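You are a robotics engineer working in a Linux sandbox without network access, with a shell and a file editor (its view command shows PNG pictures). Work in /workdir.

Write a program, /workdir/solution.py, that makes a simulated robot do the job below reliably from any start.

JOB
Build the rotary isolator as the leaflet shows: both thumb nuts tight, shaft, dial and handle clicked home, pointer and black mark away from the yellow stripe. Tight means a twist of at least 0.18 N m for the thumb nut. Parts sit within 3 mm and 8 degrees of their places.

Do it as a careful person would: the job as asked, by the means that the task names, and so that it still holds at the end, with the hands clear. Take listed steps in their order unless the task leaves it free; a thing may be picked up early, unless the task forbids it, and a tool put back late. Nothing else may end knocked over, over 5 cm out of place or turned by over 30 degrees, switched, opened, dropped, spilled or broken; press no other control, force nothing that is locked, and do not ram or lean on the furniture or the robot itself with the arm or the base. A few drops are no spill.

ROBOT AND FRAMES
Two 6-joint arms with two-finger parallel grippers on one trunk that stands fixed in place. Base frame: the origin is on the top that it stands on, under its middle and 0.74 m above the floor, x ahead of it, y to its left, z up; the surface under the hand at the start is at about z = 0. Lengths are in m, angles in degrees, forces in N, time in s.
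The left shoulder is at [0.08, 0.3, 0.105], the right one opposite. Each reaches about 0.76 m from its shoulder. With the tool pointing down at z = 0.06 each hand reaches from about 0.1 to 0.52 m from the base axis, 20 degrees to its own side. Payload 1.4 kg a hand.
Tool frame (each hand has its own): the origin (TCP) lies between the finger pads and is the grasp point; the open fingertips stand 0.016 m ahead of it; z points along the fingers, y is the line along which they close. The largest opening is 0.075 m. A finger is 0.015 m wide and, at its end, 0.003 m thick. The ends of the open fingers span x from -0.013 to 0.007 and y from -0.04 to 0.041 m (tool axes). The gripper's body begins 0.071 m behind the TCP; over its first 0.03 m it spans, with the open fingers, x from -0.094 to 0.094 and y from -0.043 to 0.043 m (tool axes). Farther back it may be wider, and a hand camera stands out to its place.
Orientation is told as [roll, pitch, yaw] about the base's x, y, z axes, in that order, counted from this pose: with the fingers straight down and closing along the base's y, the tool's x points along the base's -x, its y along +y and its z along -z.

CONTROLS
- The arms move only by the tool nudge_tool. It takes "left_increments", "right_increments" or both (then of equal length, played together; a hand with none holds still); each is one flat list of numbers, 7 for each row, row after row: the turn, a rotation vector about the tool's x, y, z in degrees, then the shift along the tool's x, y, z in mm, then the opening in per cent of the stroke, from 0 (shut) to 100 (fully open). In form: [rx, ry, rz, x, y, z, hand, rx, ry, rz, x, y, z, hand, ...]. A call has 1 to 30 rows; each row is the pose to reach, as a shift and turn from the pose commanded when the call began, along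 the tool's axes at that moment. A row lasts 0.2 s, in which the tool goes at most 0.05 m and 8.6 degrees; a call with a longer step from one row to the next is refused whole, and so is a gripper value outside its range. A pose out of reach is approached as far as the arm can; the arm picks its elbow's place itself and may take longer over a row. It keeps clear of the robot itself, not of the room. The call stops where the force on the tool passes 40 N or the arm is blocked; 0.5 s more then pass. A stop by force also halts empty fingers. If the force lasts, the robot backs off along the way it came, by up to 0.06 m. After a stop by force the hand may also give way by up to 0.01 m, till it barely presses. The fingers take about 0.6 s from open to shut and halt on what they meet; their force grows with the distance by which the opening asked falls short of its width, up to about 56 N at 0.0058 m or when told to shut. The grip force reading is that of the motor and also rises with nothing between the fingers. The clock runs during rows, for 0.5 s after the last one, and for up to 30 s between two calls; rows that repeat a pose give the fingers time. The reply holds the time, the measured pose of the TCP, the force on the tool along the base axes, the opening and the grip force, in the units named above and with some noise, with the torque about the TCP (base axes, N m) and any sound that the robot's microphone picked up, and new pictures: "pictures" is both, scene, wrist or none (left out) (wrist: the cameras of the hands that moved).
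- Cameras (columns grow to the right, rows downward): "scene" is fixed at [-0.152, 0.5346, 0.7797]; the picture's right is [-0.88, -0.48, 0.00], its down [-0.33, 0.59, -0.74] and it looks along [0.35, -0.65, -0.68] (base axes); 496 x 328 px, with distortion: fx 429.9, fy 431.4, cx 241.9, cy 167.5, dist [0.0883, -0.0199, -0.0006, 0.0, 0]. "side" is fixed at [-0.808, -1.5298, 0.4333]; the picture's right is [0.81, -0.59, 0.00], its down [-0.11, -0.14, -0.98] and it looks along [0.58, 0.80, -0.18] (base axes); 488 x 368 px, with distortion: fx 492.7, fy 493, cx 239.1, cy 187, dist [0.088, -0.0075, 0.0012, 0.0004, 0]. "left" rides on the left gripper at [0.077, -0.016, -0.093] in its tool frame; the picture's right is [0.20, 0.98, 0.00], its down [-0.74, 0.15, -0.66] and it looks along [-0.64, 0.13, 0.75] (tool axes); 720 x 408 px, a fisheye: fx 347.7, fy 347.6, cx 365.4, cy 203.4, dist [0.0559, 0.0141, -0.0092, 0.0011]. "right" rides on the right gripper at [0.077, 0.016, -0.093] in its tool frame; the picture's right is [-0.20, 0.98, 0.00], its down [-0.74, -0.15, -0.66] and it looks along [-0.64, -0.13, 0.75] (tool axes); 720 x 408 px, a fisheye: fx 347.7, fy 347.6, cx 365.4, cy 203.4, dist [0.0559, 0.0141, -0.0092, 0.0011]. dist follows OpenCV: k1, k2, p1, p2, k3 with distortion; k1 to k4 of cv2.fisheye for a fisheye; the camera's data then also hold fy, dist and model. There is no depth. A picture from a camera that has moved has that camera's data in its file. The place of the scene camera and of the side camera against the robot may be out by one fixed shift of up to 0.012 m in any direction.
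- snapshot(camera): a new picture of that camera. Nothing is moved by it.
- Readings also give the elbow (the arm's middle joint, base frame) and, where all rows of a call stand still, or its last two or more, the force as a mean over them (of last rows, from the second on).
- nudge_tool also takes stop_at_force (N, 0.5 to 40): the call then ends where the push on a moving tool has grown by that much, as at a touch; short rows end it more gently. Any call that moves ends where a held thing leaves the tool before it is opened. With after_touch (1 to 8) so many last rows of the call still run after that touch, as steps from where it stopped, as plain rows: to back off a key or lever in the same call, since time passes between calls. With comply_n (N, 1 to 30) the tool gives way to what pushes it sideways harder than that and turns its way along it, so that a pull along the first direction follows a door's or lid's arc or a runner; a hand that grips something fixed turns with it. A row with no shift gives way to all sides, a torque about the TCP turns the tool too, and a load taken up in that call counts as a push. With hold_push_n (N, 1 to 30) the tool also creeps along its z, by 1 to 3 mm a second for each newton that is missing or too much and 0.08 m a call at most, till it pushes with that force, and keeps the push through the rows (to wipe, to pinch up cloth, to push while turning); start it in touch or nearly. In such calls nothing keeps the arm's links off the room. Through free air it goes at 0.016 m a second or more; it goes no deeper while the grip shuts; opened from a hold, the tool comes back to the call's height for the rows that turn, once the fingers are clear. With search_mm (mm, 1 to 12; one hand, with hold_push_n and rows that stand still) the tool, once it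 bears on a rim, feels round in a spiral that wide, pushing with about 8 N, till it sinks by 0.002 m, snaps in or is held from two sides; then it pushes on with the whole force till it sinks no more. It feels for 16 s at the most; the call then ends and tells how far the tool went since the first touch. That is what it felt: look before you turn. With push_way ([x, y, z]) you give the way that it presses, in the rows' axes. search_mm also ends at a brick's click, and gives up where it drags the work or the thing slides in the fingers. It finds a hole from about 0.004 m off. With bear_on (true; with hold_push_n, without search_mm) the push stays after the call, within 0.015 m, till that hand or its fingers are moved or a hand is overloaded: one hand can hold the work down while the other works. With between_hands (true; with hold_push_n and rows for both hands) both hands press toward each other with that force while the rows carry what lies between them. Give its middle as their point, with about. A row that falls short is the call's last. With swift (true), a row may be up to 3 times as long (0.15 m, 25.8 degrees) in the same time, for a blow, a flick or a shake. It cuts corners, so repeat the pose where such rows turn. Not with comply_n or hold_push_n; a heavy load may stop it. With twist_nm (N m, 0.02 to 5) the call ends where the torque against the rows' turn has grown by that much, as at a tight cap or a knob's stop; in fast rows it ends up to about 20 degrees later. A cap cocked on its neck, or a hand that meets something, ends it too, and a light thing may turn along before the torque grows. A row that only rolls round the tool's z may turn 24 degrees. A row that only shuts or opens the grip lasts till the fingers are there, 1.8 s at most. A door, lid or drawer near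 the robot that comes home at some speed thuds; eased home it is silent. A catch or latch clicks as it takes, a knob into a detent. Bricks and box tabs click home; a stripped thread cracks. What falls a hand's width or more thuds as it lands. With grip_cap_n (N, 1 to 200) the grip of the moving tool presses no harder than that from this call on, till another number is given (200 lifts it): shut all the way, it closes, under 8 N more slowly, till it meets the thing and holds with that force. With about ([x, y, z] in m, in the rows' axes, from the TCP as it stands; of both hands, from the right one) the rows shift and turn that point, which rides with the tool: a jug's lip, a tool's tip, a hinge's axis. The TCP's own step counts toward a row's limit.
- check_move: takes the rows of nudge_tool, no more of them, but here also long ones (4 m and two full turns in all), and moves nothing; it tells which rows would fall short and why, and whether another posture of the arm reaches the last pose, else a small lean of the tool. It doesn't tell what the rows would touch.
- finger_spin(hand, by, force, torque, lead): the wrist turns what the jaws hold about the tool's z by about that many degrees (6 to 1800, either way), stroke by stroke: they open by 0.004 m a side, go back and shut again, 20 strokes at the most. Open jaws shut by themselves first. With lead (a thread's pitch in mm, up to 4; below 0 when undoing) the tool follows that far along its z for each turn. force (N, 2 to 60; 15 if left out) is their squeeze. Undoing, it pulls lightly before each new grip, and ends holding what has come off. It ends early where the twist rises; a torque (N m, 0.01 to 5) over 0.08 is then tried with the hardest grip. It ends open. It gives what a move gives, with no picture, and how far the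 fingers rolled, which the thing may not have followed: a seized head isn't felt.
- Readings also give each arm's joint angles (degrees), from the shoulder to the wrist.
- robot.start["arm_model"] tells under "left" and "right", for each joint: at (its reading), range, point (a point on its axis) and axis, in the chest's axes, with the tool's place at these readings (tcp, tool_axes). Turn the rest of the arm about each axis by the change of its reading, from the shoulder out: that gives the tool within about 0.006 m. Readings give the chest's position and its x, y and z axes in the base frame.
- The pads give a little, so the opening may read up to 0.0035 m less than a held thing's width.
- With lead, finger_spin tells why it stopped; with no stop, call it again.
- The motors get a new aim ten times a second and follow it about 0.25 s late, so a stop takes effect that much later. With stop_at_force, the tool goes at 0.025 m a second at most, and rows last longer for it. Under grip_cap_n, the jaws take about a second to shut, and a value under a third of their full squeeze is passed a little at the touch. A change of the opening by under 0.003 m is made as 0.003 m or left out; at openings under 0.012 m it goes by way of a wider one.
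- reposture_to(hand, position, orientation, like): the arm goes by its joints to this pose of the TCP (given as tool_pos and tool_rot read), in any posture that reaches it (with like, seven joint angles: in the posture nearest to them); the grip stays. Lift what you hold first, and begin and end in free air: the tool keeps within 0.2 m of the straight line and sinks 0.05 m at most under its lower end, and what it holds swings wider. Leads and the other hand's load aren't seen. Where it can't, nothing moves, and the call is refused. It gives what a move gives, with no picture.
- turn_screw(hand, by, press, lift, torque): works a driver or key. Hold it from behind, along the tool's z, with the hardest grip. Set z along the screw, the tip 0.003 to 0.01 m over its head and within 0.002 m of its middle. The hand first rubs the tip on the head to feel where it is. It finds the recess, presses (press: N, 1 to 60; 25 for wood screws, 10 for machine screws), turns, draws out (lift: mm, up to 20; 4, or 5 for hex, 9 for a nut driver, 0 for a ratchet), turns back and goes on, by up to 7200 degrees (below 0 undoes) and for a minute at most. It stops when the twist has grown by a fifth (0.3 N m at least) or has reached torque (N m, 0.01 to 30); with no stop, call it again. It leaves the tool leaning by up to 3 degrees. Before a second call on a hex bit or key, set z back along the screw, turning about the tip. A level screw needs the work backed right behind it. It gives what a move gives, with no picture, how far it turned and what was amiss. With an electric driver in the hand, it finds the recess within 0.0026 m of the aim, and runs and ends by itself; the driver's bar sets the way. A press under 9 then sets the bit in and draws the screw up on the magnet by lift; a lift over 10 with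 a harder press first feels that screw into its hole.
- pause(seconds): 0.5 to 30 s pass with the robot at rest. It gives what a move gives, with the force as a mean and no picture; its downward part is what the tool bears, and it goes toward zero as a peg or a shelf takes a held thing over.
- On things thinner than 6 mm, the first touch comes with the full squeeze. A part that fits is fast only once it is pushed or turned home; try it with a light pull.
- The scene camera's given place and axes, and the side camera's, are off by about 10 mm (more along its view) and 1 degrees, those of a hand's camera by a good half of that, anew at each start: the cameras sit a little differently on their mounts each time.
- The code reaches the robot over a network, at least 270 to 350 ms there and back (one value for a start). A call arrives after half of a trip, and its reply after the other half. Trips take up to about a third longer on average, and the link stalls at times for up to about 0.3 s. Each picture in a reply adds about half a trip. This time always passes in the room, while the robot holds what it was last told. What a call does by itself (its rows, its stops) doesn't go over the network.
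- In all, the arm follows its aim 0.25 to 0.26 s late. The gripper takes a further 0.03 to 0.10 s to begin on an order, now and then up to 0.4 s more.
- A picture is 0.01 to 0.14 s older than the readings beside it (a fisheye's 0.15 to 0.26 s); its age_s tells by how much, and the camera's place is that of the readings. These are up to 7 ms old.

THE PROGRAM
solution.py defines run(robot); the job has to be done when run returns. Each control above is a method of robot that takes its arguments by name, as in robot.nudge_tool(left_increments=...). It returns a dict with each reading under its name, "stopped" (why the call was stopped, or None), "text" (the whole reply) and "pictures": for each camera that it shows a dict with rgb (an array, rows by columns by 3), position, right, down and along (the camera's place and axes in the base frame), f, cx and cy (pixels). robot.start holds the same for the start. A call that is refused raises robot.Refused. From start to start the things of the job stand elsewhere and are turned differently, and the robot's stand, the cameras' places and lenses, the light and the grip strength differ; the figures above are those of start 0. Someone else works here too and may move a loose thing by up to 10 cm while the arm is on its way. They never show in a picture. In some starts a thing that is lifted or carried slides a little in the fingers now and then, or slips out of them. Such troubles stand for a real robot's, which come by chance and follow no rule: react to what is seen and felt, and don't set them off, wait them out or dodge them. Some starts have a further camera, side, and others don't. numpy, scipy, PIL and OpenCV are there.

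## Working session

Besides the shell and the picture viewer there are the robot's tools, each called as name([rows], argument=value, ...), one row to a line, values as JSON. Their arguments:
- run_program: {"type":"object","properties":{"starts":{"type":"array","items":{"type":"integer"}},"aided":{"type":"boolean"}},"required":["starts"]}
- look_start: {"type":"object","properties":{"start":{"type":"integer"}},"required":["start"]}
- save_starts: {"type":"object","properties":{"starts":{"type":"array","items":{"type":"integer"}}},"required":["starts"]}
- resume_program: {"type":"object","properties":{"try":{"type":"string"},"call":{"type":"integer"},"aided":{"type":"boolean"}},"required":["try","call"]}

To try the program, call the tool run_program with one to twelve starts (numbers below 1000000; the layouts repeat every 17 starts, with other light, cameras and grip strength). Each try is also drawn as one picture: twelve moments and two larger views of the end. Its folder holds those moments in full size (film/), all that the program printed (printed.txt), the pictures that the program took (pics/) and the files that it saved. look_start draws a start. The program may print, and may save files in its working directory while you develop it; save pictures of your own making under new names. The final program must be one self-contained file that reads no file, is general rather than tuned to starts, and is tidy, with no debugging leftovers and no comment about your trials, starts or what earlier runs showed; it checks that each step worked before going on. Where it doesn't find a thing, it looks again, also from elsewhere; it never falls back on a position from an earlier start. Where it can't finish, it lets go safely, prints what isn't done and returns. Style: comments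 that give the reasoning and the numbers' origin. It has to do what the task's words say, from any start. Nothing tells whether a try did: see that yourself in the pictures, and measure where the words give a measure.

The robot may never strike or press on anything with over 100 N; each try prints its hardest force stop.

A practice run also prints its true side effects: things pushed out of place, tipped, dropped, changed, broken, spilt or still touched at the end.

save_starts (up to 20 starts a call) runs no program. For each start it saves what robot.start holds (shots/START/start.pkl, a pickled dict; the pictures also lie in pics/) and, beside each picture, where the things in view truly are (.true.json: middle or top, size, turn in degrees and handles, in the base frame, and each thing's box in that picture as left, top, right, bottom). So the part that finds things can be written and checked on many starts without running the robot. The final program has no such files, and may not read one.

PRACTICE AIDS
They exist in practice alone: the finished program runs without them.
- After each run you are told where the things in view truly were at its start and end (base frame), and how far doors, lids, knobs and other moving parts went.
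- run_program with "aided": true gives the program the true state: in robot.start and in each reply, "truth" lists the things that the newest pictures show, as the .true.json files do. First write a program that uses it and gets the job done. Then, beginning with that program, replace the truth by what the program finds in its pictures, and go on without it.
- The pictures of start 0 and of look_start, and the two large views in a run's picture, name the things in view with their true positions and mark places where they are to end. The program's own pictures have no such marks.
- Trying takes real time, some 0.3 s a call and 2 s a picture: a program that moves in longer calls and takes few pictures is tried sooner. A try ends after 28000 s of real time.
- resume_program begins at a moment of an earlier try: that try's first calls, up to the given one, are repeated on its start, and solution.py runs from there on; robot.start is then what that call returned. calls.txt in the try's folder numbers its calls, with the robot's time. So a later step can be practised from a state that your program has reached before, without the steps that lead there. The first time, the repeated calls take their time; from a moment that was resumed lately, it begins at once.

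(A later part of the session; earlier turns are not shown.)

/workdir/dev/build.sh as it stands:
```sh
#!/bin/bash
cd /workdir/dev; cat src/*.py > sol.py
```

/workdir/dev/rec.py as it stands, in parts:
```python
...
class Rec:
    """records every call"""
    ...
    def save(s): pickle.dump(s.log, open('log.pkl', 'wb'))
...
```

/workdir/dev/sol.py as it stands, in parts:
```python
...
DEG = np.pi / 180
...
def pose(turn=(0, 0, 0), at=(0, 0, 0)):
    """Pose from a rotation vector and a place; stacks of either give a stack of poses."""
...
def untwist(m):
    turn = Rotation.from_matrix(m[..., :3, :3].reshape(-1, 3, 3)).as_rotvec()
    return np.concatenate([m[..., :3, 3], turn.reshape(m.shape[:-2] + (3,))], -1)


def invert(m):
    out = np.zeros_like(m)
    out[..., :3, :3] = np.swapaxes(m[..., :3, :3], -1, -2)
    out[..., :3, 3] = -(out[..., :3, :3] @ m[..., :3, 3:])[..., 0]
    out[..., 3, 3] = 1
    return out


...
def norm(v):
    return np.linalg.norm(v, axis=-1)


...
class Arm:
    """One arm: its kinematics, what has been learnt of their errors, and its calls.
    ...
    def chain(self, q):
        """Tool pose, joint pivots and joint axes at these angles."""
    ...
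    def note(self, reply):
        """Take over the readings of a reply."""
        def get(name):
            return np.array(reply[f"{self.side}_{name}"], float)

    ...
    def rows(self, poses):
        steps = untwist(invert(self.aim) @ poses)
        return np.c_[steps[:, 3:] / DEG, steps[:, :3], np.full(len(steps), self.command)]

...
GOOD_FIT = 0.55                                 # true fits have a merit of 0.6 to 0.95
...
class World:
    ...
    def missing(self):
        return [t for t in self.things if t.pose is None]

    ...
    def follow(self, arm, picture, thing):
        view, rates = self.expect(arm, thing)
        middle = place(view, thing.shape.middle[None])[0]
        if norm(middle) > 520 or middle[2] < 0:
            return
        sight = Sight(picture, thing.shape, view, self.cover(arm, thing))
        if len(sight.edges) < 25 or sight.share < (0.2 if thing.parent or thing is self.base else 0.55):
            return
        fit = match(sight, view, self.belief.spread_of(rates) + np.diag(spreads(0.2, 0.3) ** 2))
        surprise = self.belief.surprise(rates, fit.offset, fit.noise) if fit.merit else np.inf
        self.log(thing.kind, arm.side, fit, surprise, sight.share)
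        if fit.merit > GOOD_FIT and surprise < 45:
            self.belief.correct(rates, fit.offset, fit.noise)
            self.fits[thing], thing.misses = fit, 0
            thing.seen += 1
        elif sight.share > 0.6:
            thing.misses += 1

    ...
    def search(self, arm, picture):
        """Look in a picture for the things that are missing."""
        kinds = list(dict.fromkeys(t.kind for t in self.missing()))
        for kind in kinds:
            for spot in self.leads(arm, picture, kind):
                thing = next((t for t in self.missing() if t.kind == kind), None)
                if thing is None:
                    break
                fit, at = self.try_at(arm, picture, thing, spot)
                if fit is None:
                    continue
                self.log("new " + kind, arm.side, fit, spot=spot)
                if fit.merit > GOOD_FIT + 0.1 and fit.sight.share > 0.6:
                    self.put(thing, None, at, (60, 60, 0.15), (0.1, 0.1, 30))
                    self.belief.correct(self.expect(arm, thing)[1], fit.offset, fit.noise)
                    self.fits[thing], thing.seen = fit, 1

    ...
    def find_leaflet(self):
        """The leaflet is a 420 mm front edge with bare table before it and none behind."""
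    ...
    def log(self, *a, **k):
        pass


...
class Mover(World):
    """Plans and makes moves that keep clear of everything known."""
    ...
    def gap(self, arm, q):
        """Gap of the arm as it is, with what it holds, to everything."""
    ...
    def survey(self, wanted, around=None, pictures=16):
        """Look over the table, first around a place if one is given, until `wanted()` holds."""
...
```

```bash
cd /workdir; cat dev/src/f_moves.py dev/rec.py dev/t4.py solution.py dev/mont.py; ls shots; ls shots/1 shots/1/*; ls runs/006_start1 runs/006_start1/*
```

```text
# --------------------------------------------------------------------------- moving about

FAR = 30.0                                      # gaps beyond this are not worked out
LINK_RADIUS = 48.0
# The robot's own fixtures: the camera pole at the origin, and each arm's plate and column.
FIXTURES = Solids([np.vstack([raised(oval(105, sides=8), 0, 60), raised(oval(70, x=-60, sides=8), 450)])]
                  + [raised(outline, 0, top) for y in (-300, 300)
                     for outline, top in ((rect(76, 204, 60, y), 6), (oval(100, x=60, y=y, sides=8), 130))])


class Trouble(Exception):
    """A step did not work; the state of things has been noted, so it can be tried anew."""


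class Mover(World):
    """Plans and makes moves that keep clear of everything known."""

    def __init__(self, robot):
        super().__init__(robot)
        self.robot, self.surveyed = robot, False
        self.random = np.random.default_rng(0)
        # Postures with the hand up and its camera looking down, to choose views and detours from.
        low, high = np.array([[-125, -50, 40, -20, 30, -115], [125, 60, 150, 85, 150, 115]]) * DEG
        for arm in self.arms:
            q = self.random.uniform(low, high, (40000, 6))
            tool = arm.tool_at(q)
            camera = tool @ arm.mount
            arm.postures = q[(camera[:, 2, 2] < -0.72) & (camera[:, 2, 3] < 370) & (tool[:, 2, 3] > 110)][:2500]
        for arm in self.arms:
            self.glimpse(arm, self.take_in(arm, robot.start["pictures"][arm.side]))

    @staticmethod
    def links(arm, q):
        """Points along upper arm, forearm and wrist."""
        pivots = arm.chain(arm.true_joints(q))[1]
        share = np.array([0.25, 0.5, 0.75, 1.0])[:, None]
        return np.concatenate([pivots[..., i, None, :] * (1 - share) + pivots[..., i + 1, None, :] * share
                               for i in range(1, 5)], -2)

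    @staticmethod
    def hand_gap(in_hand, shape, opening):
        """Gap between the gripper and a shape at each of these poses in the tool's frame."""
        gap = np.full(len(in_hand), FAR)
        near = hand_distance(place(in_hand, shape.middle[None])[:, 0], opening) < shape.radius + FAR
        if near.any():
            tips = hand_points(opening)
            tips = tips[tips[:, 2] > -12]
            gap[near] = np.minimum(hand_distance(place(in_hand[near], shape.hull_points), opening).min(1),
                                   shape.distance(place(invert(in_hand[near]), tips)).min(1))
        return np.minimum(gap, FAR)

    @staticmethod
    def part_gap(poses, shape, other):
        """Gap between a shape at each of these poses in another's frame, and that other."""
        gap = np.full(len(poses), FAR)
        near = other.distance(place(poses, shape.middle[None])[:, 0]) < shape.radius + FAR
        if near.any():
            gap[near] = np.minimum(other.distance(place(poses[near], shape.hull_points)).min(1),
                                   shape.distance(place(invert(poses[near]), other.hull_points)).min(1))
        return np.minimum(gap, FAR)

    def room_gap(self, arm, q, opening, load=None):
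        """Gap of the arm to the robot, the leaflet and the fences, less 10 mm for what these
        coarse shapes and charts may be off."""
        hand = hand_points(opening)[::3]
        if load is not None:
            hand = np.vstack([hand, place(load[1], load[0].hull_points[::6])])
        hand, links = place(arm.tool_at(q), hand), self.links(arm, q)
        other = next(a for a in self.arms if a is not arm)
        theirs = cKDTree(np.vstack([self.links(other, other.q), place(other.tool, hand_points(STROKE)[::3])]))
        gaps = [FIXTURES.distance(hand).min(1) + 7,
                norm(hand[:, :, None] - links[:, None, :4]).min((1, 2)) - LINK_RADIUS,
                theirs.query(hand[:, ::4])[0].min(1) - LINK_RADIUS, theirs.query(links)[0].min(1) - 2 * LINK_RADIUS]
        for points, radius in ((hand, 0), (links, LINK_RADIUS)):
            gaps.append(-(points[..., :2] @ self.fences[:, :2].T + self.fences[:, 2]).max((1, 2)) - radius)
            if self.leaflet is not None:
                gaps.append(LEAFLET.distance(place(invert(self.leaflet), points)).min(1) - radius)
        if not self.surveyed:
            # Until the table is known, stay over the height of any part and near the shoulder.
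            gaps += [hand[..., 2].min(1) - 105, 380 - norm(hand[..., :2] - arm.shoulder[:2]).max(1)]
        return np.min(gaps, axis=0) - 10

    def things_gap(self, tools, opening, ignore=(), load=None):
        """Gap of the gripper, and of its load (shape, pose in hand), to the things."""
        gap = np.full(len(tools), FAR)
        for thing in self.found():
            if thing not in ignore and not isinstance(thing.parent, Arm):
                at = thing.world
                gap = np.minimum(gap, self.hand_gap(invert(tools) @ at, thing.shape, opening))
                if load is not None:
                    gap = np.minimum(gap, self.part_gap(invert(at) @ tools @ load[1], load[0], thing.shape))
        return gap

    def gap(self, arm, q):
        """Gap of the arm as it is, with what it holds, to everything."""
        load = arm.held and (arm.held.shape, arm.held.pose)
        tools, lowest = arm.tool_at(q), hand_points(arm.opening)
        if load:
            lowest = np.vstack([lowest, place(load[1], load[0].corners)])
        return np.min([self.room_gap(arm, q, arm.opening, load), self.things_gap(tools, arm.opening, (), load),
                       place(tools, lowest)[..., 2].min(1)], axis=0)

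    def route(self, arm, goal, start=None, margin=14.0):
        """Corners of a free way to a posture, or None.  It goes straight in the joints if it
        can, else up, across and down, else round by some raised posture."""
        start = arm.q if start is None else start
        ends = np.array([start, goal])
        end_gaps, end_places = self.gap(arm, ends), arm.tool_at(ends)[:, :3, 3]
        known = {}

        def free(a, b):
            key = a.tobytes() + b.tobytes()
            if key not in known:
                q = arm.between(a, b, pace=0.4)
                # Near either end the way may be as narrow as it is there.
                away = norm(arm.tool_at(q)[:, None, :3, 3] - end_places)
                needed = np.minimum((end_gaps - 1.5 + 0.08 * away).min(1), margin)
                known[key] = all((self.gap(arm, q[k::3]) >= needed[k::3]).all() for k in range(min(3, len(q))))
            return known[key]

        def raised_by(q, height):
            return arm.solve(shift(z=height) @ arm.tool_at(q), q, turn_weight=20.0)[0] if height else q

        heights = (0, 25, 55, 90, 130)
        outs, ins = ([raised_by(q, h) for h in heights] for q in ends)
        pairs = sorted(itertools.product(range(len(heights)), repeat=2), key=sum)
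        ways = [[outs[i], ins[j]] for i, j in pairs]
        detours = arm.postures[np.argsort(norm(arm.postures - start) + norm(arm.postures - goal))[:300]]
        detours = detours[self.gap(arm, detours) > margin][::3][:25]
        ways += [[outs[i], via, ins[j]] for i, j in ((1, 1), (3, 1), (1, 3), (3, 3), (0, 0)) for via in detours]
        for way in ways:
            corners = [start] + way + [goal]
            corners = [start] + [b for a, b in zip(corners, corners[1:]) if a is not b and norm(a - b) > 0]
            if all(free(a, b) for a, b in zip(corners, corners[1:])) and self.allowed(arm, corners):
                return corners
        return None

    def allowed(self, arm, corners):
        """Whether the robot's own check passes the way; it is asked only near the robot."""
        q = np.vstack([arm.between(a, b) for a, b in zip(corners, corners[1:])] or corners)
        hand = place(arm.tool_at(q), BODY_POINTS)
        if min(norm(hand[..., :2] - spot).min() for spot in (arm.shoulder[:2], np.zeros(2))) > 125:
            return True
        rows = arm.rows(arm.chain(q[::-(len(q) // 30 + 1)][::-1])[0])
        try:
            reply = self.robot.check_move(**{f"{arm.side}_increments": rows.round(3).ravel().tolist()})
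        except self.robot.Refused:
            return True
        self.log("check", None, None, reply["text"][:200])
        return "every row is in reach" in reply["text"]

    def follow_route(self, arm, corners, look=False, **options):
        """Go along the corners, resting a row at each so that the lagging arm does not cut it."""
        legs = [arm.between(a, b) for a, b in zip(corners, corners[1:])] or [corners[0][None]]
        path = np.vstack([np.vstack([leg, leg[-1:]]) for leg in legs])
        return self.step(arm, path, look=look, **options)

    def step(self, arm, path, look=False, still=None, **options):
        """Run a path in free air, with a picture at its end if asked."""
        if not arm.play(path, int(look) if still is None else still, look, **options):
            raise Trouble(f"the {arm.side} arm was stopped: {arm.reply['stopped']}")
        if look:
            return self.take_in(arm, arm.reply["pictures"][arm.side])

    def look(self, arm):
        return self.step(arm, arm.q[None], look=True, still=0)

    def rest(self, arm):
        """Go back to the posture of the start, which is out of the other arm's way."""
        if norm(arm.q - arm.home) > 3 * DEG:
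            corners = self.route(arm, arm.home)
            if corners:
                self.follow_route(arm, corners)

    def view(self, arm, spots, worth, farthest=460.0):
        """Take a picture from the posture that shows most of what the spots are worth.
        Returns it and which spots it shows, or None."""
        tools = arm.tool_at(arm.postures)
        cameras = tools @ arm.mount
        points = place(invert(cameras), spots)
        reach = norm(points)
        shown = (arm.lens.shows(arm.lens.project(points), 45) & (reach < farthest)
                 & (cameras[:, 2:3, 3] > 0.62 * reach))
        mask = cv2.dilate(self.finger_mask(arm), np.ones((41, 41)))
        shown &= sample(mask, arm.lens.project(points), cv2.INTER_NEAREST) == 0
        merit = (shown * (1.3 - 0.6 * reach / farthest)) @ worth * (1 - 0.05 * norm(arm.postures - arm.q))
        order = np.argsort(-merit)
        for group in np.split(order[:2000], 10):
            group = group[(merit[group] > 0) & (self.gap(arm, arm.postures[group]) > 18)]
            for i in group[:3]:
                corners = self.route(arm, arm.postures[i])
                if corners:
                    return self.follow_route(arm, corners, look=True), shown[i]
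        return None

    def survey(self, wanted, around=None, pictures=16):
        """Look over the table, first around a place if one is given, until `wanted()` holds."""
        spots = CHART[::12, ::12].reshape(-1, 3)
        reaches = np.array([norm(spots - arm.shoulder) for arm in self.arms])
        worth = np.clip((600 - reaches.min(0)) / 150, 0, 1) * np.clip((spots[:, 0] + 60) / 160, 0, 1)
        if around is not None:
            worth = np.exp(-0.5 * (norm(spots - around * [1, 1, 0]) / 80) ** 2) + 0.01 * worth
        keep = worth > 0.002
        spots, worth, nearer = spots[keep], worth[keep], reaches.argmin(0)[keep]
        arm = self.arms[0]
        for _ in range(pictures):
            if wanted():
                break
            beyond = (spots[:, :2] @ self.fences[:, :2].T + self.fences[:, 2]).max(1) > 100
            mine = [(worth * ~beyond)[nearer == i].sum() * (2 if a is arm else 1) for i, a in enumerate(self.arms)]
            arm, other = self.arms if mine[0] >= mine[1] else self.arms[::-1]
            if self.surveyed:
                self.rest(other)
            result = self.view(arm, spots, worth * np.where(beyond, 0.3, 1))
            if result is None:
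                worth = worth * np.where(nearer == self.arms.index(arm), 0.3, 1)
                continue
            picture, shown = result
            worth = worth * np.where(shown, 0.12, 1)
            self.drop_doubtful()
            self.search(arm, picture)
            if not self.surveyed:
                self.glimpse(arm, picture)
        return wanted()

    def drop_doubtful(self, misses=2):
        """A loose thing that pictures fail to show where it should be is missing again."""
        for thing in self.found():
            if thing.parent is None and thing.misses >= min(misses, thing.seen):
                thing.pose = None
import pickle, time, numpy as np, sol
class Rec:
    """records every call"""
    def __init__(s, r): s.r = r; s.start = r.start; s.Refused = r.Refused; s.log = [('start', {}, r.start)]
    def __getattr__(s, n):
        def f(**kw):
            o = getattr(s.r, n)(**kw); s.log.append((n, kw, o)); return o
        return f
    def save(s): pickle.dump(s.log, open('log.pkl', 'wb'))
OUT = [None]
def say(*a):
    if OUT[0] is None: OUT[0] = open('dev.txt', 'w')
    print(*a, file=OUT[0], flush=True)
def log(self, what, side, fit, *a, **k):
    f = lambda v: np.round(v, 2) if not isinstance(v, str) else v
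    if fit is None: say(what, side or '', *[f(v) for v in a]); return
    say(f'  {what:14s} {side[0]} m={fit.merit:.2f} e={fit.edge_merit:.2f} b={fit.body_merit:.2f} k={fit.mark_merit:.2f}',
        (f'n={len(fit.sight.edges)} r={np.linalg.norm(fit.view[:3,3]):.0f}' if fit.merit else ''), *[f(v) for v in a], *[f(v) for v in k.values()])
sol.World.log = log
import rec,sys,pickle,time,cProfile,pstats
from sol import *
np.set_printoptions(linewidth=200,suppress=True,precision=2)
rec.OUT[0]=sys.stdout
L=pickle.load(open('../runs/006_start1/log.pkl','rb'))
class R: start=L[0][2]
def main():
  w=Mover(R)
  for n,kw,o in L[1:]:
    if n!='nudge_tool': continue
    for a in w.arms: a.note(o)
    for c,p in (o.get('pictures') or {}).items():
        a=w.arms[c=='left']; t=time.time(); pic=w.take_in(a,p); t1=time.time(); w.search(a,pic); t2=time.time(); w.glimpse(a,pic); print('pic',c,round(t1-t,2),round(t2-t1,2),round(time.time()-t2,2),a.errors[:6]/DEG)
  w.find_leaflet()
  for t in w.found(): print(t.kind,t.pose[:3,3],round(yaw_of(t.pose)/DEG,1),t.seen,t.misses)
main()
import sys, pickle; sys.path.insert(0, '/workdir/dev')
from sol import *
class Rec:
    def __init__(s, r): s.r = r; s.start = r.start; s.Refused = r.Refused; s.log = [('start', {}, r.start)]
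    def __getattr__(s, n):
        def f(**kw):
            o = getattr(s.r, n)(**kw); s.log.append((n, kw, o)); return o
        return f
def run(robot):
    R = Rec(robot); A = {h: Arm(R, h) for h in ('left', 'right')}
    rng = np.random.default_rng(0)
    lens = Lens(robot.start['pictures']['right'])
    cells = np.array([(x, y, 0.) for x in range(-20, 620, 40) for y in range(-700, 460, 40)])
    cells = cells[np.minimum(norm(cells - A['left'].shoulder), norm(cells - A['right'].shoulder)) < 570]
    seen = np.zeros(len(cells))
    for h, n in (('right', 6), ('left', 3)):
        a = A[h]; o = A['left' if h == 'right' else 'right']; s = 1 if h == 'right' else -1
        park = o.home.copy(); park[0] = s * 70 * DEG; park[1:4] = np.array([0, 85, 70]) * DEG
        mid = park.copy(); mid[0] = o.q[0]
        o.play(np.vstack([o.between(o.q, mid), o.between(mid, park)]))
        q = rng.uniform(np.array([-110, -50, 40, -20, 30, -115]) * DEG, np.array([110, 50, 150, 85, 150, 115]) * DEG, (20000, 6))
        W = a.tool_at(q); C = W @ a.mount; P = place(W, hand_points(75)[::5])
        r = norm(P[..., :2] - a.shoulder[:2])
        k = (C[:, 2, 2] < -0.72) & (P[..., 2].min(1) > 150) & (C[:, 2, 3] < 380) & (r.max(1) < 400) & (r.min(1) > 90) & (norm(P[..., :2]).min(1) > 90) & (P[..., 0].max(1) < 420)
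        q, W, C = q[k][:1500], W[k][:1500], C[k][:1500]
        X = place(invert(C), cells); d = norm(X)
        vis = lens.shows(lens.project(X), 25) & (d < 460) & (C[:, 2:3, 3] / d > 0.62)
        vis &= ~fingers_hide(a.mount[:3, 3], place(invert(W), cells).reshape(-1, 3), 75, 3).reshape(vis.shape)
        for i in range(n):
            sc = (vis * 0.15 ** seen).sum(1) - 8 * norm(q - a.q)
            for j in np.argsort(-sc)[:40]:
                path = a.between(a.q, q[j])
                if place(a.tool_at(path), hand_points(75))[..., 2].min() < min(135, place(a.tool, hand_points(75))[:, 2].min() - 1): continue
                t = R.check_move(**{h + '_increments': a.rows(a.chain(path[:30])[0]).round(3).ravel().tolist()})
                print(h, i, (q[j] / DEG).round(), sc[j].round(), {k: v for k, v in t.items() if k != 'pictures'} if i < 2 else t['text'][:150])
                if 'short' in t['text'] and 'no ' not in t['text'].lower(): continue
                a.play(path, still=2, picture=True); seen += vis[j]; break
    print((seen > 0).mean())
    pickle.dump(R.log, open('log.pkl', 'wb'))
import pickle, sys, cv2, numpy as np
def pics(run, tag=None):
    L = pickle.load(open(f'/workdir/runs/{run}/log.pkl','rb'))
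    return [(i, l, c, p) for i, l in enumerate(L) for c, p in (l.get('pictures') or {}).items() if tag is None or l['tag'] in tag]
def grid(ims, cols, out='/workdir/v/a.png'):
    h = max(i.shape[0] for i in ims); w = max(i.shape[1] for i in ims)
    ims = [np.pad(i, ((0,h-i.shape[0]),(0,w-i.shape[1]),(0,0))) for i in ims]
    while len(ims) % cols: ims.append(np.zeros_like(ims[0]))
    cv2.imwrite(out, np.vstack([np.hstack(ims[r:r+cols]) for r in range(0, len(ims), cols)])[..., ::-1])
if __name__ == '__main__':
    P = pics(sys.argv[1], sys.argv[2].split(','))
    grid([p['rgb'][::-1, ::-1] for _, _, _, p in P], 2)
0
1
10
11
12
13
14
15
16
2
3
4
5
6
7
8
9
shots/1/start.pkl

shots/1:
pics
start.pkl

shots/1/pics:
000_left.json
000_left.png
000_left.true.json
000_right.json
000_right.png
000_right.true.json
000_scene.json
000_scene.png
000_scene.true.json
000_side.json
000_side.png
000_side.true.json
runs/006_start1/calls.txt
runs/006_start1/film.png
runs/006_start1/log.pkl
runs/006_start1/printed.txt
runs/006_start1/solution.py

runs/006_start1:
calls.txt
film
film.png
log.pkl
pics
printed.txt
solution.py

runs/006_start1/film:
00_0s.png
01_7s.png
02_7s.png
03_15s.png
04_20s.png
05_20s.png
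06_27s.png
07_27s.png
08_33s.png
09_39s.png
10_39s.png
11_43s.png

runs/006_start1/pics:
000_left.json
000_left.png
000_right.json
000_right.png
000_scene.json
000_scene.png
000_side.json
000_side.png
003_right.json
003_right.png
006_right.json
006_right.png
008_right.json
008_right.png
012_right.json
012_right.png
015_right.json
015_right.png
017_right.json
017_right.png
024_left.json
024_left.png
027_left.json
027_left.png
029_left.json
029_left.png
```

View /workdir/start0/pics/000_scene.png

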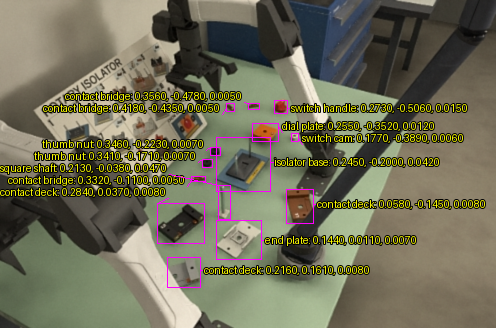

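```bash
cd /workdir; python - <<'E'
import json,glob
t=json.load(open('shots/1/pics/000_scene.true.json'))
print(type(t), len(t)); 
for x in (t if isinstance(t,list) else t.get('things',t))[:4]: print(x)
for s in range(17):
    d={}
    for f in glob.glob(f'shots/{s}/pics/*.true.json'):
        t=json.load(open(f))
        for x in (t if isinstance(t,list) else t['things']):
            p=x.get('middle') or x.get('top')
            d[(x['name'],tuple(p))]=x
    print(s,len(d),' '.join(f"{k[0].split()[-1][:3]}({k[1][0]*1000:.0f},{k[1][1]*1000:.0f})" for k in sorted(d)))
E
```

```text
<class 'dict'> 2
{'name': 'contact deck', 'centre': [0.194, 0.112, 0.008], 'size': [0.094, 0.056, 0.016], 'yaw': -102.0, 'tilt': 0, 'foot_top_z': [0.0, 0.016], 'box': [277, 125, 281, 132]}
{'name': 'contact bridge', 'centre': [0.158, -0.168, 0.005], 'size': [0.036, 0.009, 0.01], 'yaw': -44.0, 'tilt': 0, 'foot_top_z': [0.0, 0.01], 'box': [232, 154, 236, 163]}
{'name': 'switch cam', 'centre': [0.169, -0.092, 0.006], 'size': [0.019, 0.026, 0.011], 'yaw': -11.0, 'tilt': 0, 'foot_top_z': [0.0, 0.011], 'box': [248, 146, 255, 152]}
{'name': 'contact deck', 'centre': [-0.006, -0.199, 0.008], 'size': [0.094, 0.056, 0.016], 'yaw': 61.0, 'tilt': 0, 'foot_top_z': [0.0, 0.016], 'box': [192, 135, 208, 151]}Traceback (most recent call last):
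  File "<stdin>", line 11, in <module>
TypeError: 'NoneType' object is not iterable
```

```bash
cd /workdir; cat > dev/truth.py <<'E'
import json,glob,numpy as np
def truth(s):
    d={}
    for f in glob.glob(f'/workdir/shots/{s%17}/pics/*.true.json'):
        t=json.load(open(f))
        for x in t['things']: d[(x['name'],tuple(x['centre']))]=x
    return [d[k] for k in sorted(d)]
if __name__=='__main__':
  for s in range(17):
    T=truth(s)
    print(s,len(T),' '.join(f"{x['name'].split()[-1][:3]}({x['centre'][0]*1000:.0f},{x['centre'][1]*1000:.0f})" for x in T if s<3 or 'deck' in x['name'] or 'end' in x['name'] or 'base' in x['name'] or 'shaft' in x['name']))
  print({x['name']:(x['size'],x['foot_top_z']) for x in truth(0)})
E
python dev/truth.py; python -c "
import json;t=json.load(open('shots/1/pics/000_scene.true.json'));print({k:str(v)[:400] for k,v in t.items() if k!='things'})"; cat runs/006_start1/calls.txt | head -20; ls runs/006_start1
```

```text
0 16 bri(332,-110) bri(356,-478) bri(418,-435) dec(58,-145) dec(216,161) dec(284,37) pla(255,-352) pla(144,11) bas(245,-200) sha(213,-38) cam(132,-459) cam(177,-389) cam(239,-560) han(273,-506) nut(341,-171) nut(346,-223)
1 16 bri(158,-168) bri(246,-303) bri(349,-411) dec(-6,-199) dec(75,69) dec(194,112) pla(439,-259) pla(230,-34) bas(315,-180) sha(185,-245) cam(169,-92) cam(358,-302) cam(479,-467) han(445,-593) nut(534,-313) nut(584,-367)
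2 16 bri(216,-414) bri(253,-573) bri(296,-477) dec(185,213) dec(221,74) dec(358,-5) pla(291,-317) pla(148,-105) bas(295,-150) sha(222,-43) cam(106,-200) cam(145,-350) cam(405,-190) han(405,-447) nut(164,-564) nut(412,-257)
3 16 dec(252,109) dec(359,-37) dec(447,103) pla(75,-128) bas(295,-200) sha(184,-198)
4 16 dec(131,85) dec(149,-38) dec(344,195) pla(313,72) sha(330,-25)
5 16 dec(150,-89) dec(374,76) dec(401,294) pla(270,194) bas(295,-150) sha(332,-10)
6 16 dec(170,-49) dec(288,223) dec(325,41) pla(157,103) sha(306,-38)
7 16 dec(232,194) dec(388,139) dec(527,104) pla(387,17) sha(243,-41)
8 16 dec(175,112) dec(309,207) dec(344,61) pla(120,-35) bas(295,-150) sha(249,2)
9 16 dec(143,59) dec(170,-110) dec(378,-6) pla(302,209) bas(295,-150) sha(277,-25)
10 16 dec(42,156) dec(103,-97) dec(317,8) pla(373,123) sha(326,-118)
11 16 dec(113,90) dec(159,-47) dec(261,245) pla(391,148) sha(362,-46)
12 16 dec(2,137) dec(70,-95) dec(138,100) pla(412,-103) bas(315,-180) sha(176,-184)
13 16 dec(258,111) dec(344,-36) dec(422,131) pla(135,-179) bas(295,-200) sha(276,-88)
14 16 dec(122,148) dec(264,50) dec(418,167) pla(410,-111) bas(295,-150) sha(202,-59)
15 16 dec(152,-56) dec(377,386) dec(460,237) pla(145,161) sha(374,-16)
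16 16 dec(86,124) dec(218,173) dec(327,76) pla(165,-28) sha(260,-39)
{'contact bridge': ([0.036, 0.009, 0.01], [0.0, 0.01]), 'contact deck': ([0.094, 0.056, 0.016], [0.0, 0.016]), 'dial plate': ([0.056, 0.056, 0.024], [0.0, 0.024]), 'end plate': ([0.094, 0.056, 0.013], [0.0, 0.013]), 'isolator base': ([0.14, 0.09, 0.083], [0.0, 0.083]), 'square shaft': ([0.026, 0.02, 0.094], [0.0, 0.094]), 'switch cam': ([0.019, 0.026, 0.011], [0.0, 0.011]), 'switch handle': ([0.038, 0.039, 0.029], [0.0, 0.029]), 'thumb nut': ([0.026, 0.026, 0.013], [0.0, 0.013])}
{'time_s': '0.0'}
1 3.5 s nudge_tool
2 4.1 s check_move
3 7.3 s nudge_tool
4 7.8 s check_move
5 11.8 s nudge_tool
6 12.2 s check_move
7 14.7 s nudge_tool
8 15.1 s check_move
9 18.5 s nudge_tool
10 20.3 s nudge_tool
11 20.8 s check_move
12 23.4 s nudge_tool
13 23.9 s check_move
14 27.1 s nudge_tool
15 30.4 s nudge_tool
16 33.0 s nudge_tool
17 33.6 s check_move
18 37.0 s nudge_tool
19 38.9 s nudge_tool
20 39.3 s check_move
calls.txt
film
film.png
log.pkl
pics
printed.txt
solution.py
```

```bash
cd /workdir/dev; python - <<'E'
import re
s=open('src/e_world.py').read()
s=s.replace("if fit.merit > GOOD_FIT and surprise < 45:","if fit.merit > GOOD_FIT and fit.edge_merit > 0.55 and surprise < 45:")
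s=s.replace("if fit.merit > GOOD_FIT + 0.1 and fit.sight.share > 0.6:","if fit.merit > GOOD_FIT + 0.1 and fit.edge_merit > 0.66 and fit.sight.share > 0.6:")
open('src/e_world.py','w').write(s)
E
./build.sh
cat > /workdir/solution.py <<'E'
import sys, time, traceback; sys.path.insert(0, '/workdir/dev')
import rec
from sol import *
def run(robot):
    R = rec.Rec(robot)
    try:
        w = Mover(R)
        w.survey(lambda: False, pictures=13)
        w.find_leaflet()
        print('missing', [t.kind for t in w.missing()], 'leaflet', None if w.leaflet is None else w.leaflet[:2,3].round())
        for a in w.arms: print((a.errors[:6]/DEG).round(1))
    except Exception: traceback.print_exc()
    R.save()
E
```

```text
(no output)
```

run_program(starts=[2,12])

```text
start 2: the program ran to its end; ended at 67 s after 88 calls; force stops 0; side effects: none; picture: runs/007_start2/film.png
truly, at the start (base frame, m): contact deck middle [0.221, 0.074, 0.008], turned 133.0 degrees; contact bridge middle [0.216, -0.414, 0.005], turned 161.0 degrees; switch cam middle [0.405, -0.19, 0.006], turned -103.0 degrees; contact deck middle [0.358, -0.005, 0.008], turned -144.0 degrees; contact bridge middle [0.296, -0.477, 0.005], turned -156.0 degrees; switch cam middle [0.106, -0.2, 0.006], turned -140.0 degrees; contact deck middle [0.185, 0.213, 0.008], turned 38.0 degrees; contact bridge middle [0.253, -0.573, 0.005], turned -95.0 degrees; switch cam middle [0.145, -0.35, 0.006], turned -179.0 degrees; end plate middle [0.148, -0.105, 0.007], turned -103.0 degrees; square shaft middle [0.222, -0.043, 0.047], turned -123.0 degrees; thumb nut middle [0.164, -0.564, 0.007], turned 39.0 degrees; thumb nut middle [0.412, -0.257, 0.007], turned 59.0 degrees; dial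 plate middle [0.291, -0.317, 0.012], turned -157.0 degrees; switch handle middle [0.405, -0.447, 0.015], turned 124.0 degrees; isolator base middle [0.295, -0.15, 0.042], turned -90.0 degrees
truly, at the end (base frame, m): contact deck middle [0.221, 0.074, 0.008], turned 133.0 degrees; contact bridge middle [0.216, -0.414, 0.005], turned 161.0 degrees; switch cam middle [0.405, -0.19, 0.006], turned -103.0 degrees; contact deck middle [0.358, -0.005, 0.008], turned -144.0 degrees; contact bridge middle [0.296, -0.477, 0.005], turned -156.0 degrees; switch cam middle [0.106, -0.2, 0.006], turned -140.0 degrees; contact deck middle [0.185, 0.213, 0.008], turned 38.0 degrees; contact bridge middle [0.253, -0.573, 0.005], turned -95.0 degrees; switch cam middle [0.145, -0.35, 0.006], turned -179.0 degrees; end plate middle [0.148, -0.105, 0.007], turned -103.0 degrees; square shaft middle [0.222, -0.043, 0.047], turned -123.0 degrees; thumb nut middle [0.164, -0.564, 0.007], turned 39.0 degrees; thumb nut middle [0.412, -0.257, 0.007], turned 59.0 degrees; dial plate middle [0.291, -0.317, 0.012], turned -157.0 degrees; switch handle middle [0.405, -0.447, 0.015], turned 124.0 degrees; leaflet middle [0.567, -0.069, 0.133], turned -86.0 degrees
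Traceback (most recent call last):
  File "solution.py", line 8, in run
    w.survey(lambda: False, pictures=13)
    ~~~~~~~~^^^^^^^^^^^^^^^^^^^^^^^^^^^^
  File "/workdir/dev/sol.py", line 1261, in survey
    result = self.view(arm, spots, worth * np.where(beyond, 0.3, 1))
  File "/workdir/dev/sol.py", line 1235, in view
    for group in np.split(order[:2000], 10):
                 ~~~~~~~~^^^^^^^^^^^^^^^^^^
ValueError: array split does not result in an equal division

start 12: the program ran to its end; ended at 0 s after 0 calls; force stops 0; side effects: none; picture: runs/007_start12/film.png
truly, at the start (base frame, m): contact deck middle [0.07, -0.095, 0.008], turned 14.0 degrees; contact bridge middle [0.197, -0.093, 0.005], turned -117.0 degrees; switch cam middle [0.295, -0.298, 0.006], turned 155.0 degrees; contact deck middle [0.138, 0.1, 0.008], turned -61.0 degrees; contact bridge middle [0.37, -0.497, 0.005], turned -109.0 degrees; switch cam middle [0.301, -0.059, 0.006], turned 126.0 degrees; contact deck middle [0.002, 0.137, 0.008], turned -129.0 degrees; contact bridge middle [0.225, -0.366, 0.005], turned -58.0 degrees; switch cam middle [0.181, -0.323, 0.006], turned 164.0 degrees; end plate middle [0.412, -0.103, 0.007], turned 125.0 degrees; square shaft middle [0.176, -0.184, 0.047], turned -24.0 degrees; thumb nut middle [0.603, -0.295, 0.007], turned -59.0 degrees; thumb nut middle [0.379, -0.325, 0.007], turned -25.0 degrees; dial plate middle [0.444, -0.243, 0.012], turned -31.0 degrees; switch handle middle [0.586, -0.434, 0.015], turned 13.0 degrees; isolator base middle [0.315, -0.18, 0.042], turned -45.0 degrees
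truly, at the end (base frame, m): contact deck middle [0.07, -0.095, 0.008], turned 14.0 degrees; contact bridge middle [0.197, -0.093, 0.005], turned -117.0 degrees; switch cam middle [0.295, -0.298, 0.006], turned 155.0 degrees; contact deck middle [0.138, 0.1, 0.008], turned -61.0 degrees; contact bridge middle [0.37, -0.497, 0.005], turned -109.0 degrees; switch cam middle [0.301, -0.059, 0.006], turned 126.0 degrees; contact deck middle [0.002, 0.137, 0.008], turned -129.0 degrees; contact bridge middle [0.225, -0.366, 0.005], turned -58.0 degrees; switch cam middle [0.181, -0.323, 0.006], turned 164.0 degrees; end plate middle [0.412, -0.103, 0.007], turned 125.0 degrees; square shaft middle [0.176, -0.184, 0.047], turned -24.0 degrees; thumb nut middle [0.603, -0.295, 0.007], turned -59.0 degrees; thumb nut middle [0.379, -0.325, 0.007], turned -25.0 degrees; dial plate middle [0.444, -0.243, 0.012], turned -31.0 degrees; switch handle middle [0.586, -0.434, 0.015], turned 13.0 degrees; isolator base middle [0.315, -0.18, 0.042], turned -45.0 degrees
Traceback (most recent call last):
  File "solution.py", line 8, in run
    w.survey(lambda: False, pictures=13)
    ~~~~~~~~^^^^^^^^^^^^^^^^^^^^^^^^^^^^
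  File "/workdir/dev/sol.py", line 1261, in survey
    result = self.view(arm, spots, worth * np.where(beyond, 0.3, 1))
  File "/workdir/dev/sol.py", line 1235, in view
    for group in np.split(order[:2000], 10):
                 ~~~~~~~~^^^^^^^^^^^^^^^^^^
ValueError: array split does not result in an equal division
```

```bash
cd /workdir; awk '{print $4}' runs/007_start2/calls.txt | sort | uniq -c; grep check runs/007_start2/dev.txt | cut -c1-220 | sort | uniq -c | sort -rn | head -12; grep -v check runs/007_start2/dev.txt | head -70
```

```text
     78 check_move
     10 nudge_tool
      5 check  every row is in reach
      2 check  right hand would fall short: row 26 (row 26: joint 4 at its end (1 is at the shoulder); short by 0.01 m and 320.0 degrees; another posture of the arm reaches the last pose)
      2 check  right hand would fall short: row 14 (row 14: joint 4 at its end (1 is at the shoulder); short by 0.019 m and 340.0 degrees; another posture of the arm reaches the last pose)
      1 check  right hand would fall short: row 29 (row 29: joint 4 at its end (1 is at the shoulder); short by 0.017 m and 312.0 degrees; another posture of the arm reaches the last pose)
      1 check  right hand would fall short: row 28, 29 (row 28: joint 4 at its end (1 is at the shoulder); short by 0.019 m and 304.0 degrees; another posture of the arm reaches the last pose)
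      1 check  right hand would fall short: row 28, 29 (row 28: joint 4 at its end (1 is at the shoulder); short by 0.008 m and 313.0 degrees; another posture of the arm reaches the last pose)
      1 check  right hand would fall short: row 28 (row 28: joint 4 at its end (1 is at the shoulder); short by 0.021 m and 337.0 degrees; another posture of the arm reaches the last pose)
      1 check  right hand would fall short: row 28 (row 28: joint 4 at its end (1 is at the shoulder); short by 0.02 m and 326.0 degrees; another posture of the arm reaches the last pose)
      1 check  right hand would fall short: row 28 (row 28: joint 4 at its end (1 is at the shoulder); short by 0.019 m and 342.0 degrees; another posture of the arm reaches the last pose)
      1 check  right hand would fall short: row 28 (row 28: joint 4 at its end (1 is at the shoulder); short by 0.019 m and 319.0 degrees; another posture of the arm reaches the last pose)
      1 check  right hand would fall short: row 28 (row 28: joint 4 at its end (1 is at the shoulder); short by 0.019 m and 317.0 degrees; another posture of the arm reaches the last pose)
      1 check  right hand would fall short: row 28 (row 28: joint 4 at its end (1 is at the shoulder); short by 0.017 m and 342.0 degrees; another posture of the arm reaches the last pose)
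  fingers        r m=0.76 e=0.81 b=0.70 k=0.70 n=216 r=120
  fingers        l m=0.79 e=0.84 b=0.74 k=0.74 n=216 r=110
  fingers        r m=0.83 e=0.83 b=0.84 k=0.84 n=216 r=120
  new base       r m=0.75 e=0.61 b=0.84 k=0.96 n=273 r=412 [ 280. -181.    0.]
  new shaft      r m=0.70 e=0.53 b=0.86 k=0.86 n=151 r=435 [ 136. -145.    0.]
  new shaft      r m=0.69 e=0.56 b=0.83 k=0.83 n=142 r=400 [ 109. -139.    0.]
  new black deck r m=0.48 e=0.45 b=0.65 k=0.29 n=436 r=469 [328. -43.   0.]
  new black deck r m=0.50 e=0.53 b=0.67 k=0.19 n=466 r=384 [ 271. -151.    0.]
  new black deck r m=0.48 e=0.39 b=0.79 k=0.22 n=107 r=426 [  58. -217.    0.]
  new black deck r m=0.51 e=0.34 b=0.97 k=0.22 n=79 r=388 [ 115. -424.    0.]
  new black deck r m=0.33 e=0.48 b=0.16 k=0.19 n=443 r=434 [ 124. -109.    0.]
  new grey deck  r m=0.45 e=0.48 b=0.58 k=0.19 n=443 r=433 [ 130. -115.    0.]
  new grey deck  r m=0.49 e=0.53 b=0.63 k=0.19 n=466 r=384 [ 274. -178.    0.]
  new grey deck  r m=0.48 e=0.33 b=0.87 k=0.28 n=399 r=595 [ 142. -850.    0.]
  new grey deck  r m=0.42 e=0.39 b=0.60 k=0.22 n=123 r=442 [  64. -214.    0.]
  new end plate  r m=0.83 e=0.86 b=0.80 k=0.80 n=451 r=446 [ 130. -115.    0.]
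  new dial       r m=0.91 e=0.89 b=0.94 k=0.94 n=142 r=344 [ 310. -286.    0.]
  new handle     r m=0.77 e=0.73 b=0.90 k=0.68 n=244 r=376 [ 424. -421.    0.]
  new cam        r m=0.59 e=0.57 b=0.92 k=0.14 n=123 r=437 [ 505. -244.    0.]
  new cam        r m=0.61 e=0.57 b=0.92 k=0.25 n=95 r=462 [ 490. -172.    0.]
  new cam        r m=0.65 e=0.63 b=0.94 k=0.26 n=80 r=469 [ 487. -145.    0.]
  new cam        r m=0.49 e=0.57 b=0.60 k=0.15 n=150 r=475 [220. -40.   0.]
  new cam        r m=0.75 e=0.87 b=0.72 k=0.53 n=150 r=418 [ 409. -169.    0.]
  new bridge     r m=0.91 e=0.88 b=0.92 k=0.97 n=132 r=347 [ 313. -463.    0.]
  new bridge     r m=0.88 e=0.84 b=0.90 k=0.93 n=132 r=335 [ 232. -403.    0.]
  new bridge     r m=0.58 e=0.62 b=0.55 k=0.55 n=70 r=453 [ 508. -211.    0.]
  new bridge     r m=0.55 e=0.71 b=0.65 k=0.01 n=146 r=395 [ 262. -175.    0.]
  new nut        r m=0.66 e=0.50 b=0.83 k=0.83 n=122 r=549 [379.  50.   0.]
  new nut        r m=0.66 e=0.36 b=0.95 k=0.95 n=122 r=509 [313.   2.   0.]
  new nut        r m=0.62 e=0.52 b=0.71 k=0.71 n=117 r=537 [394.  20.   0.]
  new nut        r m=0.60 e=0.32 b=0.88 k=0.88 n=101 r=356 [ 142. -418.    0.]
  new nut        r m=0.67 e=0.38 b=0.96 k=0.96 n=122 r=510 [337. -25.   0.]
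  end plate      r m=0.89 e=0.87 b=0.91 k=0.91 n=457 r=351 11.42 1.0
  dial           r m=0.75 e=0.86 b=0.93 k=0.19 n=169 r=347 3.1 0.95
  bridge         r m=0.82 e=0.82 b=0.70 k=0.98 n=146 r=384 1.95 1.0
  cam            r m=0.79 e=0.90 b=0.68 k=0.67 n=152 r=371 8.51 1.0
  new base       r m=0.83 e=0.74 b=0.88 k=0.98 n=300 r=336 [ 307. -112.    0.]
  new shaft      r m=0.63 e=0.40 b=0.85 k=0.85 n=227 r=427 [ 499. -250.    0.]
  new shaft      r m=0.63 e=0.30 b=0.96 k=0.96 n=169 r=653 [ 757. -382.    0.]
  new shaft      r m=0.81 e=0.74 b=0.88 k=0.88 n=223 r=367 [220. -34.   0.]
  new brown deck r m=0.84 e=0.85 b=0.84 k=0.81 n=335 r=434 [211.  68.   0.]
  new black deck r m=0.63 e=0.40 b=0.85 k=0.85 n=203 r=480 [-14.  17.   0.]
  new black deck r m=0.75 e=0.70 b=0.80 k=0.80 n=122 r=407 [328. -13.   0.]
  new black deck r m=0.48 e=0.34 b=0.89 k=0.20 n=128 r=375 [ 148. -343.    0.]
  new black deck r m=0.49 e=0.43 b=0.26 k=1.00 n=442 r=455 [ 541. -229.    0.]
  new grey deck  r m=0.48 e=0.32 b=0.89 k=0.27 n=395 r=468 [-68. -94.   0.]
  new grey deck  r m=0.41 e=0.25 b=0.80 k=0.21 n=469 r=653 [ 760. -355.    0.]
  new grey deck  r m=0.44 e=0.36 b=0.53 k=0.47 n=406 r=435 [ 493. -124.    0.]
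  new grey deck  r m=0.54 e=0.43 b=0.41 k=0.99 n=444 r=456 [ 529. -238.    0.]
  new grey deck  r m=0.52 e=0.46 b=0.76 k=0.32 n=444 r=561 [ 634. -244.    0.]
  new cam        r m=0.56 e=0.46 b=0.97 k=0.20 n=152 r=659 [ 754. -397.    0.]
  new cam        r m=0.53 e=0.48 b=0.87 k=0.16 n=152 r=428 [ 499. -250.    0.]
  new cam        r m=0.53 e=0.46 b=0.89 k=0.19 n=72 r=428 [478. -97.   0.]
  new cam        r m=0.56 e=0.49 b=0.90 k=0.24 n=150 r=460 [-17. -37.   0.]
  new cam        r m=0.47 e=0.46 b=0.62 k=0.27 n=152 r=458 [16. 35.  0.]
  new bridge     r m=0.49 e=0.49 b=0.57 k=0.39 n=146 r=427 [ 508. -220.    0.]
  new bridge     r m=0.45 e=0.47 b=0.15 k=0.85 n=138 r=360 [ 154. -337.    0.]
  new bridge     r m=0.47 e=0.45 b=0.15 k=0.99 n=146 r=645 [ 757. -385.    0.]
  new bridge     r m=0.43 e=0.48 b=0.16 k=0.70 n=146 r=553 [ 46. 212.   0.]
  new bridge     r m=0.51 e=0.55 b=0.20 k=0.86 n=146 r=464 [ 7. 53.  0.]
  new nut        r m=0.59 e=0.29 b=0.89 k=0.89 n=102 r=388 [331. -16.   0.]
  new nut        r m=0.62 e=0.32 b=0.92 k=0.92 n=103 r=364 [ 148. -343.    0.]
  new nut        r m=0.59 e=0.28 b=0.90 k=0.90 n=122 r=557 [ 58. 206.   0.]
  new nut        r m=0.74 e=0.85 b=0.62 k=0.62 n=117 r=376 [ 421. -235.    0.]
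  new nut        r m=0.64 e=0.41 b=0.86 k=0.86 n=78 r=484 [ 1. 56.  0.]
  dial           r m=0.73 e=0.85 b=0.95 k=0.12 n=163 r=319 5.98 0.68
  bridge         r m=0.65 e=0.62 b=0.46 k=0.98 n=146 r=295 4.31 1.0
  new black deck r m=0.37 e=0.40 b=0.42 k=0.22 n=419 r=501 [  -8. -205.    0.]
  new black deck r m=0.36 e=0.35 b=0.48 k=0.22 n=462 r=413 [  82. -229.    0.]
  new black deck r m=0.39 e=0.35 b=0.57 k=0.21 n=181 r=371 [  91. -322.    0.]
```

```bash
cd /workdir; cat > dev/t5.py <<'E'
import rec,sys,pickle
from sol import *
np.set_printoptions(linewidth=200,suppress=True,precision=1)
L=pickle.load(open(f'../runs/{sys.argv[1]}/log.pkl','rb'))
class R: start=L[0][2]
A={s:Arm(R,s) for s in ('left','right')}
print(np.array(R.start['arm_model']['right']['range']).tolist())
for i,(n,kw,o) in enumerate(L):
    if n=='nudge_tool':
        s='left' if 'left_increments' in kw else 'right'
        r=np.array(kw[s+'_increments']).reshape(-1,7); a=A[s]; goal=a.aim@pose(r[-1,:3]*DEG,r[-1,3:6])
        a.note(o); print(i,s,len(r),o[s+'_joint angles'],untwist(invert(goal)@a.read)*np.r_[1,1,1,[57.3]*3],o['stopped'],list(o.get('pictures') or {}))
E
cd dev; python t5.py 007_start2; grep -n "check" ../runs/007_start2/dev.txt | cut -c1-200 | head -12
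```

```text
[[-148.0, 173.0], [-88.0, 118.0], [0.0, 0.0], [2.0, 175.0], [-88.0, 88.0], [2.0, 178.0], [-118.0, 118.0]]
75 right 12 [-32.9, -7.6, 0.0, 104.8, 72.0, 68.8, 52.3] [-2.2 -4.6  1.3  1.3 -0.4 -1.2] None []
76 right 12 [-60.0, -35.8, 0.0, 132.0, 62.6, 50.1, 97.8] [ 2.3 -3.   1.8 -0.5  0.2  0.9] None ['right']
78 right 8 [-13.4, -44.4, 0.0, 132.4, 69.4, 57.9, 104.3] [ 4.2  2.7 -3.1 -1.   1.3 -0.7] None ['right']
80 right 12 [-53.4, -23.6, 0.0, 112.8, 79.0, 97.3, 112.2] [-0.5  1.9  2.1  0.1 -0.3 -0.2] None ['right']
82 right 12 [4.5, -11.7, 0.0, 117.6, 69.5, 65.5, 96.1] [-3.6  0.1  0.2  0.3 -1.2  1.9] None []
83 right 9 [38.2, -4.6, 0.0, 120.4, 63.4, 45.7, 85.5] [ 1.6 -2.5 -0.6  0.2 -0.3 -0.6] None ['right']
84 right 9 [1.5, -11.6, 0.0, 113.8, 79.5, 38.1, 94.5] [-2.6  1.2  2.9  0.3  0.2 -1. ] None ['right']
86 right 12 [-6.3, -13.2, 0.0, 109.1, 82.0, 84.8, 19.6] [ 3.1  5.8 -1.3 -1.6  1.   2.3] None []
87 right 13 [-14.6, -14.7, 0.0, 104.1, 84.9, 137.8, -64.2] [-1.7 -4.3 -0.3  1.2 -0.4 -0.3] None []
88 right 8 [-15.4, -17.0, 0.0, 125.6, 65.9, 146.3, -77.6] [ 1.2 -0.9  0.6  0.2  0.2 -1.3] None ['right']
3:check  right hand would fall short: row 26 (row 26: joint 4 at its end (1 is at the shoulder); short by 0.01 m and 320.0 degrees; another posture of the arm reaches the last pose)
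4:check  right hand would fall short: row 26 (row 26: joint 4 at its end (1 is at the shoulder); short by 0.009 m and 343.0 degrees; another posture of the arm reaches the last pose)
5:check  right hand would fall short: row 27 (row 27: joint 4 at its end (1 is at the shoulder); short by 0.01 m and 320.0 degrees; another posture of the arm reaches the last pose)
6:check  right hand would fall short: row 26 (row 26: joint 4 at its end (1 is at the shoulder); short by 0.01 m and 343.0 degrees; another posture of the arm reaches the last pose)
7:check  right hand would fall short: row 27 (row 27: joint 4 at its end (1 is at the shoulder); short by 0.01 m and 343.0 degrees; another posture of the arm reaches the last pose)
8:check  right hand would fall short: row 14 (row 14: joint 4 at its end (1 is at the shoulder); short by 0.018 m and 339.0 degrees; another posture of the arm reaches the last pose)
9:check  right hand would fall short: row 14 (row 14: joint 4 at its end (1 is at the shoulder); short by 0.018 m and 338.0 degrees; another posture of the arm reaches the last pose)
10:check  right hand would fall short: row 14 (row 14: joint 4 at its end (1 is at the shoulder); short by 0.019 m and 340.0 degrees; another posture of the arm reaches the last pose)
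11:check  right hand would fall short: row 14 (row 14: joint 4 at its end (1 is at the shoulder); short by 0.018 m and 340.0 degrees; another posture of the arm reaches the last pose)
12:check  right hand would fall short: row 14 (row 14: joint 4 at its end (1 is at the shoulder); short by 0.019 m and 340.0 degrees; another posture of the arm reaches the last pose)
13:check  right hand would fall short: row 27, 28, 29 (row 27: joint 4 at its end (1 is at the shoulder); short by 0.01 m and 320.0 degrees; another posture of the arm reaches the last pose)
14:check  right hand would fall short: row 28 (row 28: joint 4 at its end (1 is at the shoulder); short by 0.016 m and 336.0 degrees; another posture of the arm reaches the last pose)
```

```bash
cd /workdir/dev; python - <<'E'
s=open('src/f_moves.py').read()
s=s.replace("np.split(order[:2000], 10)","np.array_split(order, 10)")
s=s.replace("""        rows = arm.rows(arm.chain(q[::-(len(q) // 30 + 1)][::-1])[0])
""","""        rows = arm.rows(arm.chain(q[::-(len(q) // 30 + 1)][::-1])[0])
        for last, turn in zip(rows[:, :3], rows[1:, :3]):
            if norm(turn - last) > 180:         # go on past half a turn rather than flip over
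                turn *= 1 - 360 / norm(turn)
""")
open('src/f_moves.py','w').write(s)
E
./build.sh; python - <<'E'
import sys; sys.path.insert(0,'/workdir/dev')
import pickle,time
from sol import *
L=pickle.load(open('/workdir/runs/007_start12/log.pkl','rb'))
class R: start=L[0][2]
t=time.time(); w=Mover(R); print(time.time()-t,[len(a.postures) for a in w.arms],[(w.gap(a,a.postures)>18).sum() for a in w.arms], w.fences.round(2))
E
```

```text
0.6085736751556396 [1402, 1349] [np.int64(204), np.int64(76)] [[ 8.9000e-01  4.5000e-01 -6.1058e+02]
 [ 0.0000e+00  1.0000e+00 -4.7300e+02]
 [-0.0000e+00 -1.0000e+00 -7.3000e+02]
 [ 1.0000e+00 -0.0000e+00 -7.9600e+02]
 [ 1.0000e+00 -9.0000e-02 -8.2053e+02]
 [ 9.7000e-01  2.4000e-01 -7.1524e+02]
 [ 1.0000e+00  1.0000e-01 -7.6688e+02]
 [ 7.3000e-01  6.9000e-01 -5.5583e+02]
 [ 7.2000e-01  6.9000e-01 -5.5462e+02]
 [ 7.1000e-01  7.1000e-01 -5.5579e+02]
 [ 7.2000e-01  6.9000e-01 -5.5449e+02]
 [ 8.9000e-01 -4.5000e-01 -8.6670e+02]
 [ 9.9000e-01 -1.6000e-01 -8.3811e+02]
 [ 7.8000e-01 -6.2000e-01 -8.5552e+02]
 [ 7.9000e-01 -6.1000e-01 -8.5285e+02]
 [ 8.3000e-01 -5.5000e-01 -8.5673e+02]
 [ 8.0000e-01 -6.0000e-01 -8.4955e+02]
 [ 7.1000e-01 -7.1000e-01 -8.7328e+02]
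 [ 4.5000e-01 -8.9000e-01 -8.6670e+02]
 [ 3.2000e-01 -9.5000e-01 -8.3895e+02]
 [ 3.9000e-01 -9.2000e-01 -8.5612e+02]
 [ 3.7000e-01 -9.3000e-01 -8.5141e+02]]
```

```bash
cd /workdir/dev; sed -i 's/(40000, 6)/(100000, 6)/; s/\[:2500\]//' src/f_moves.py; ./build.sh
```

```text
(no output)
```

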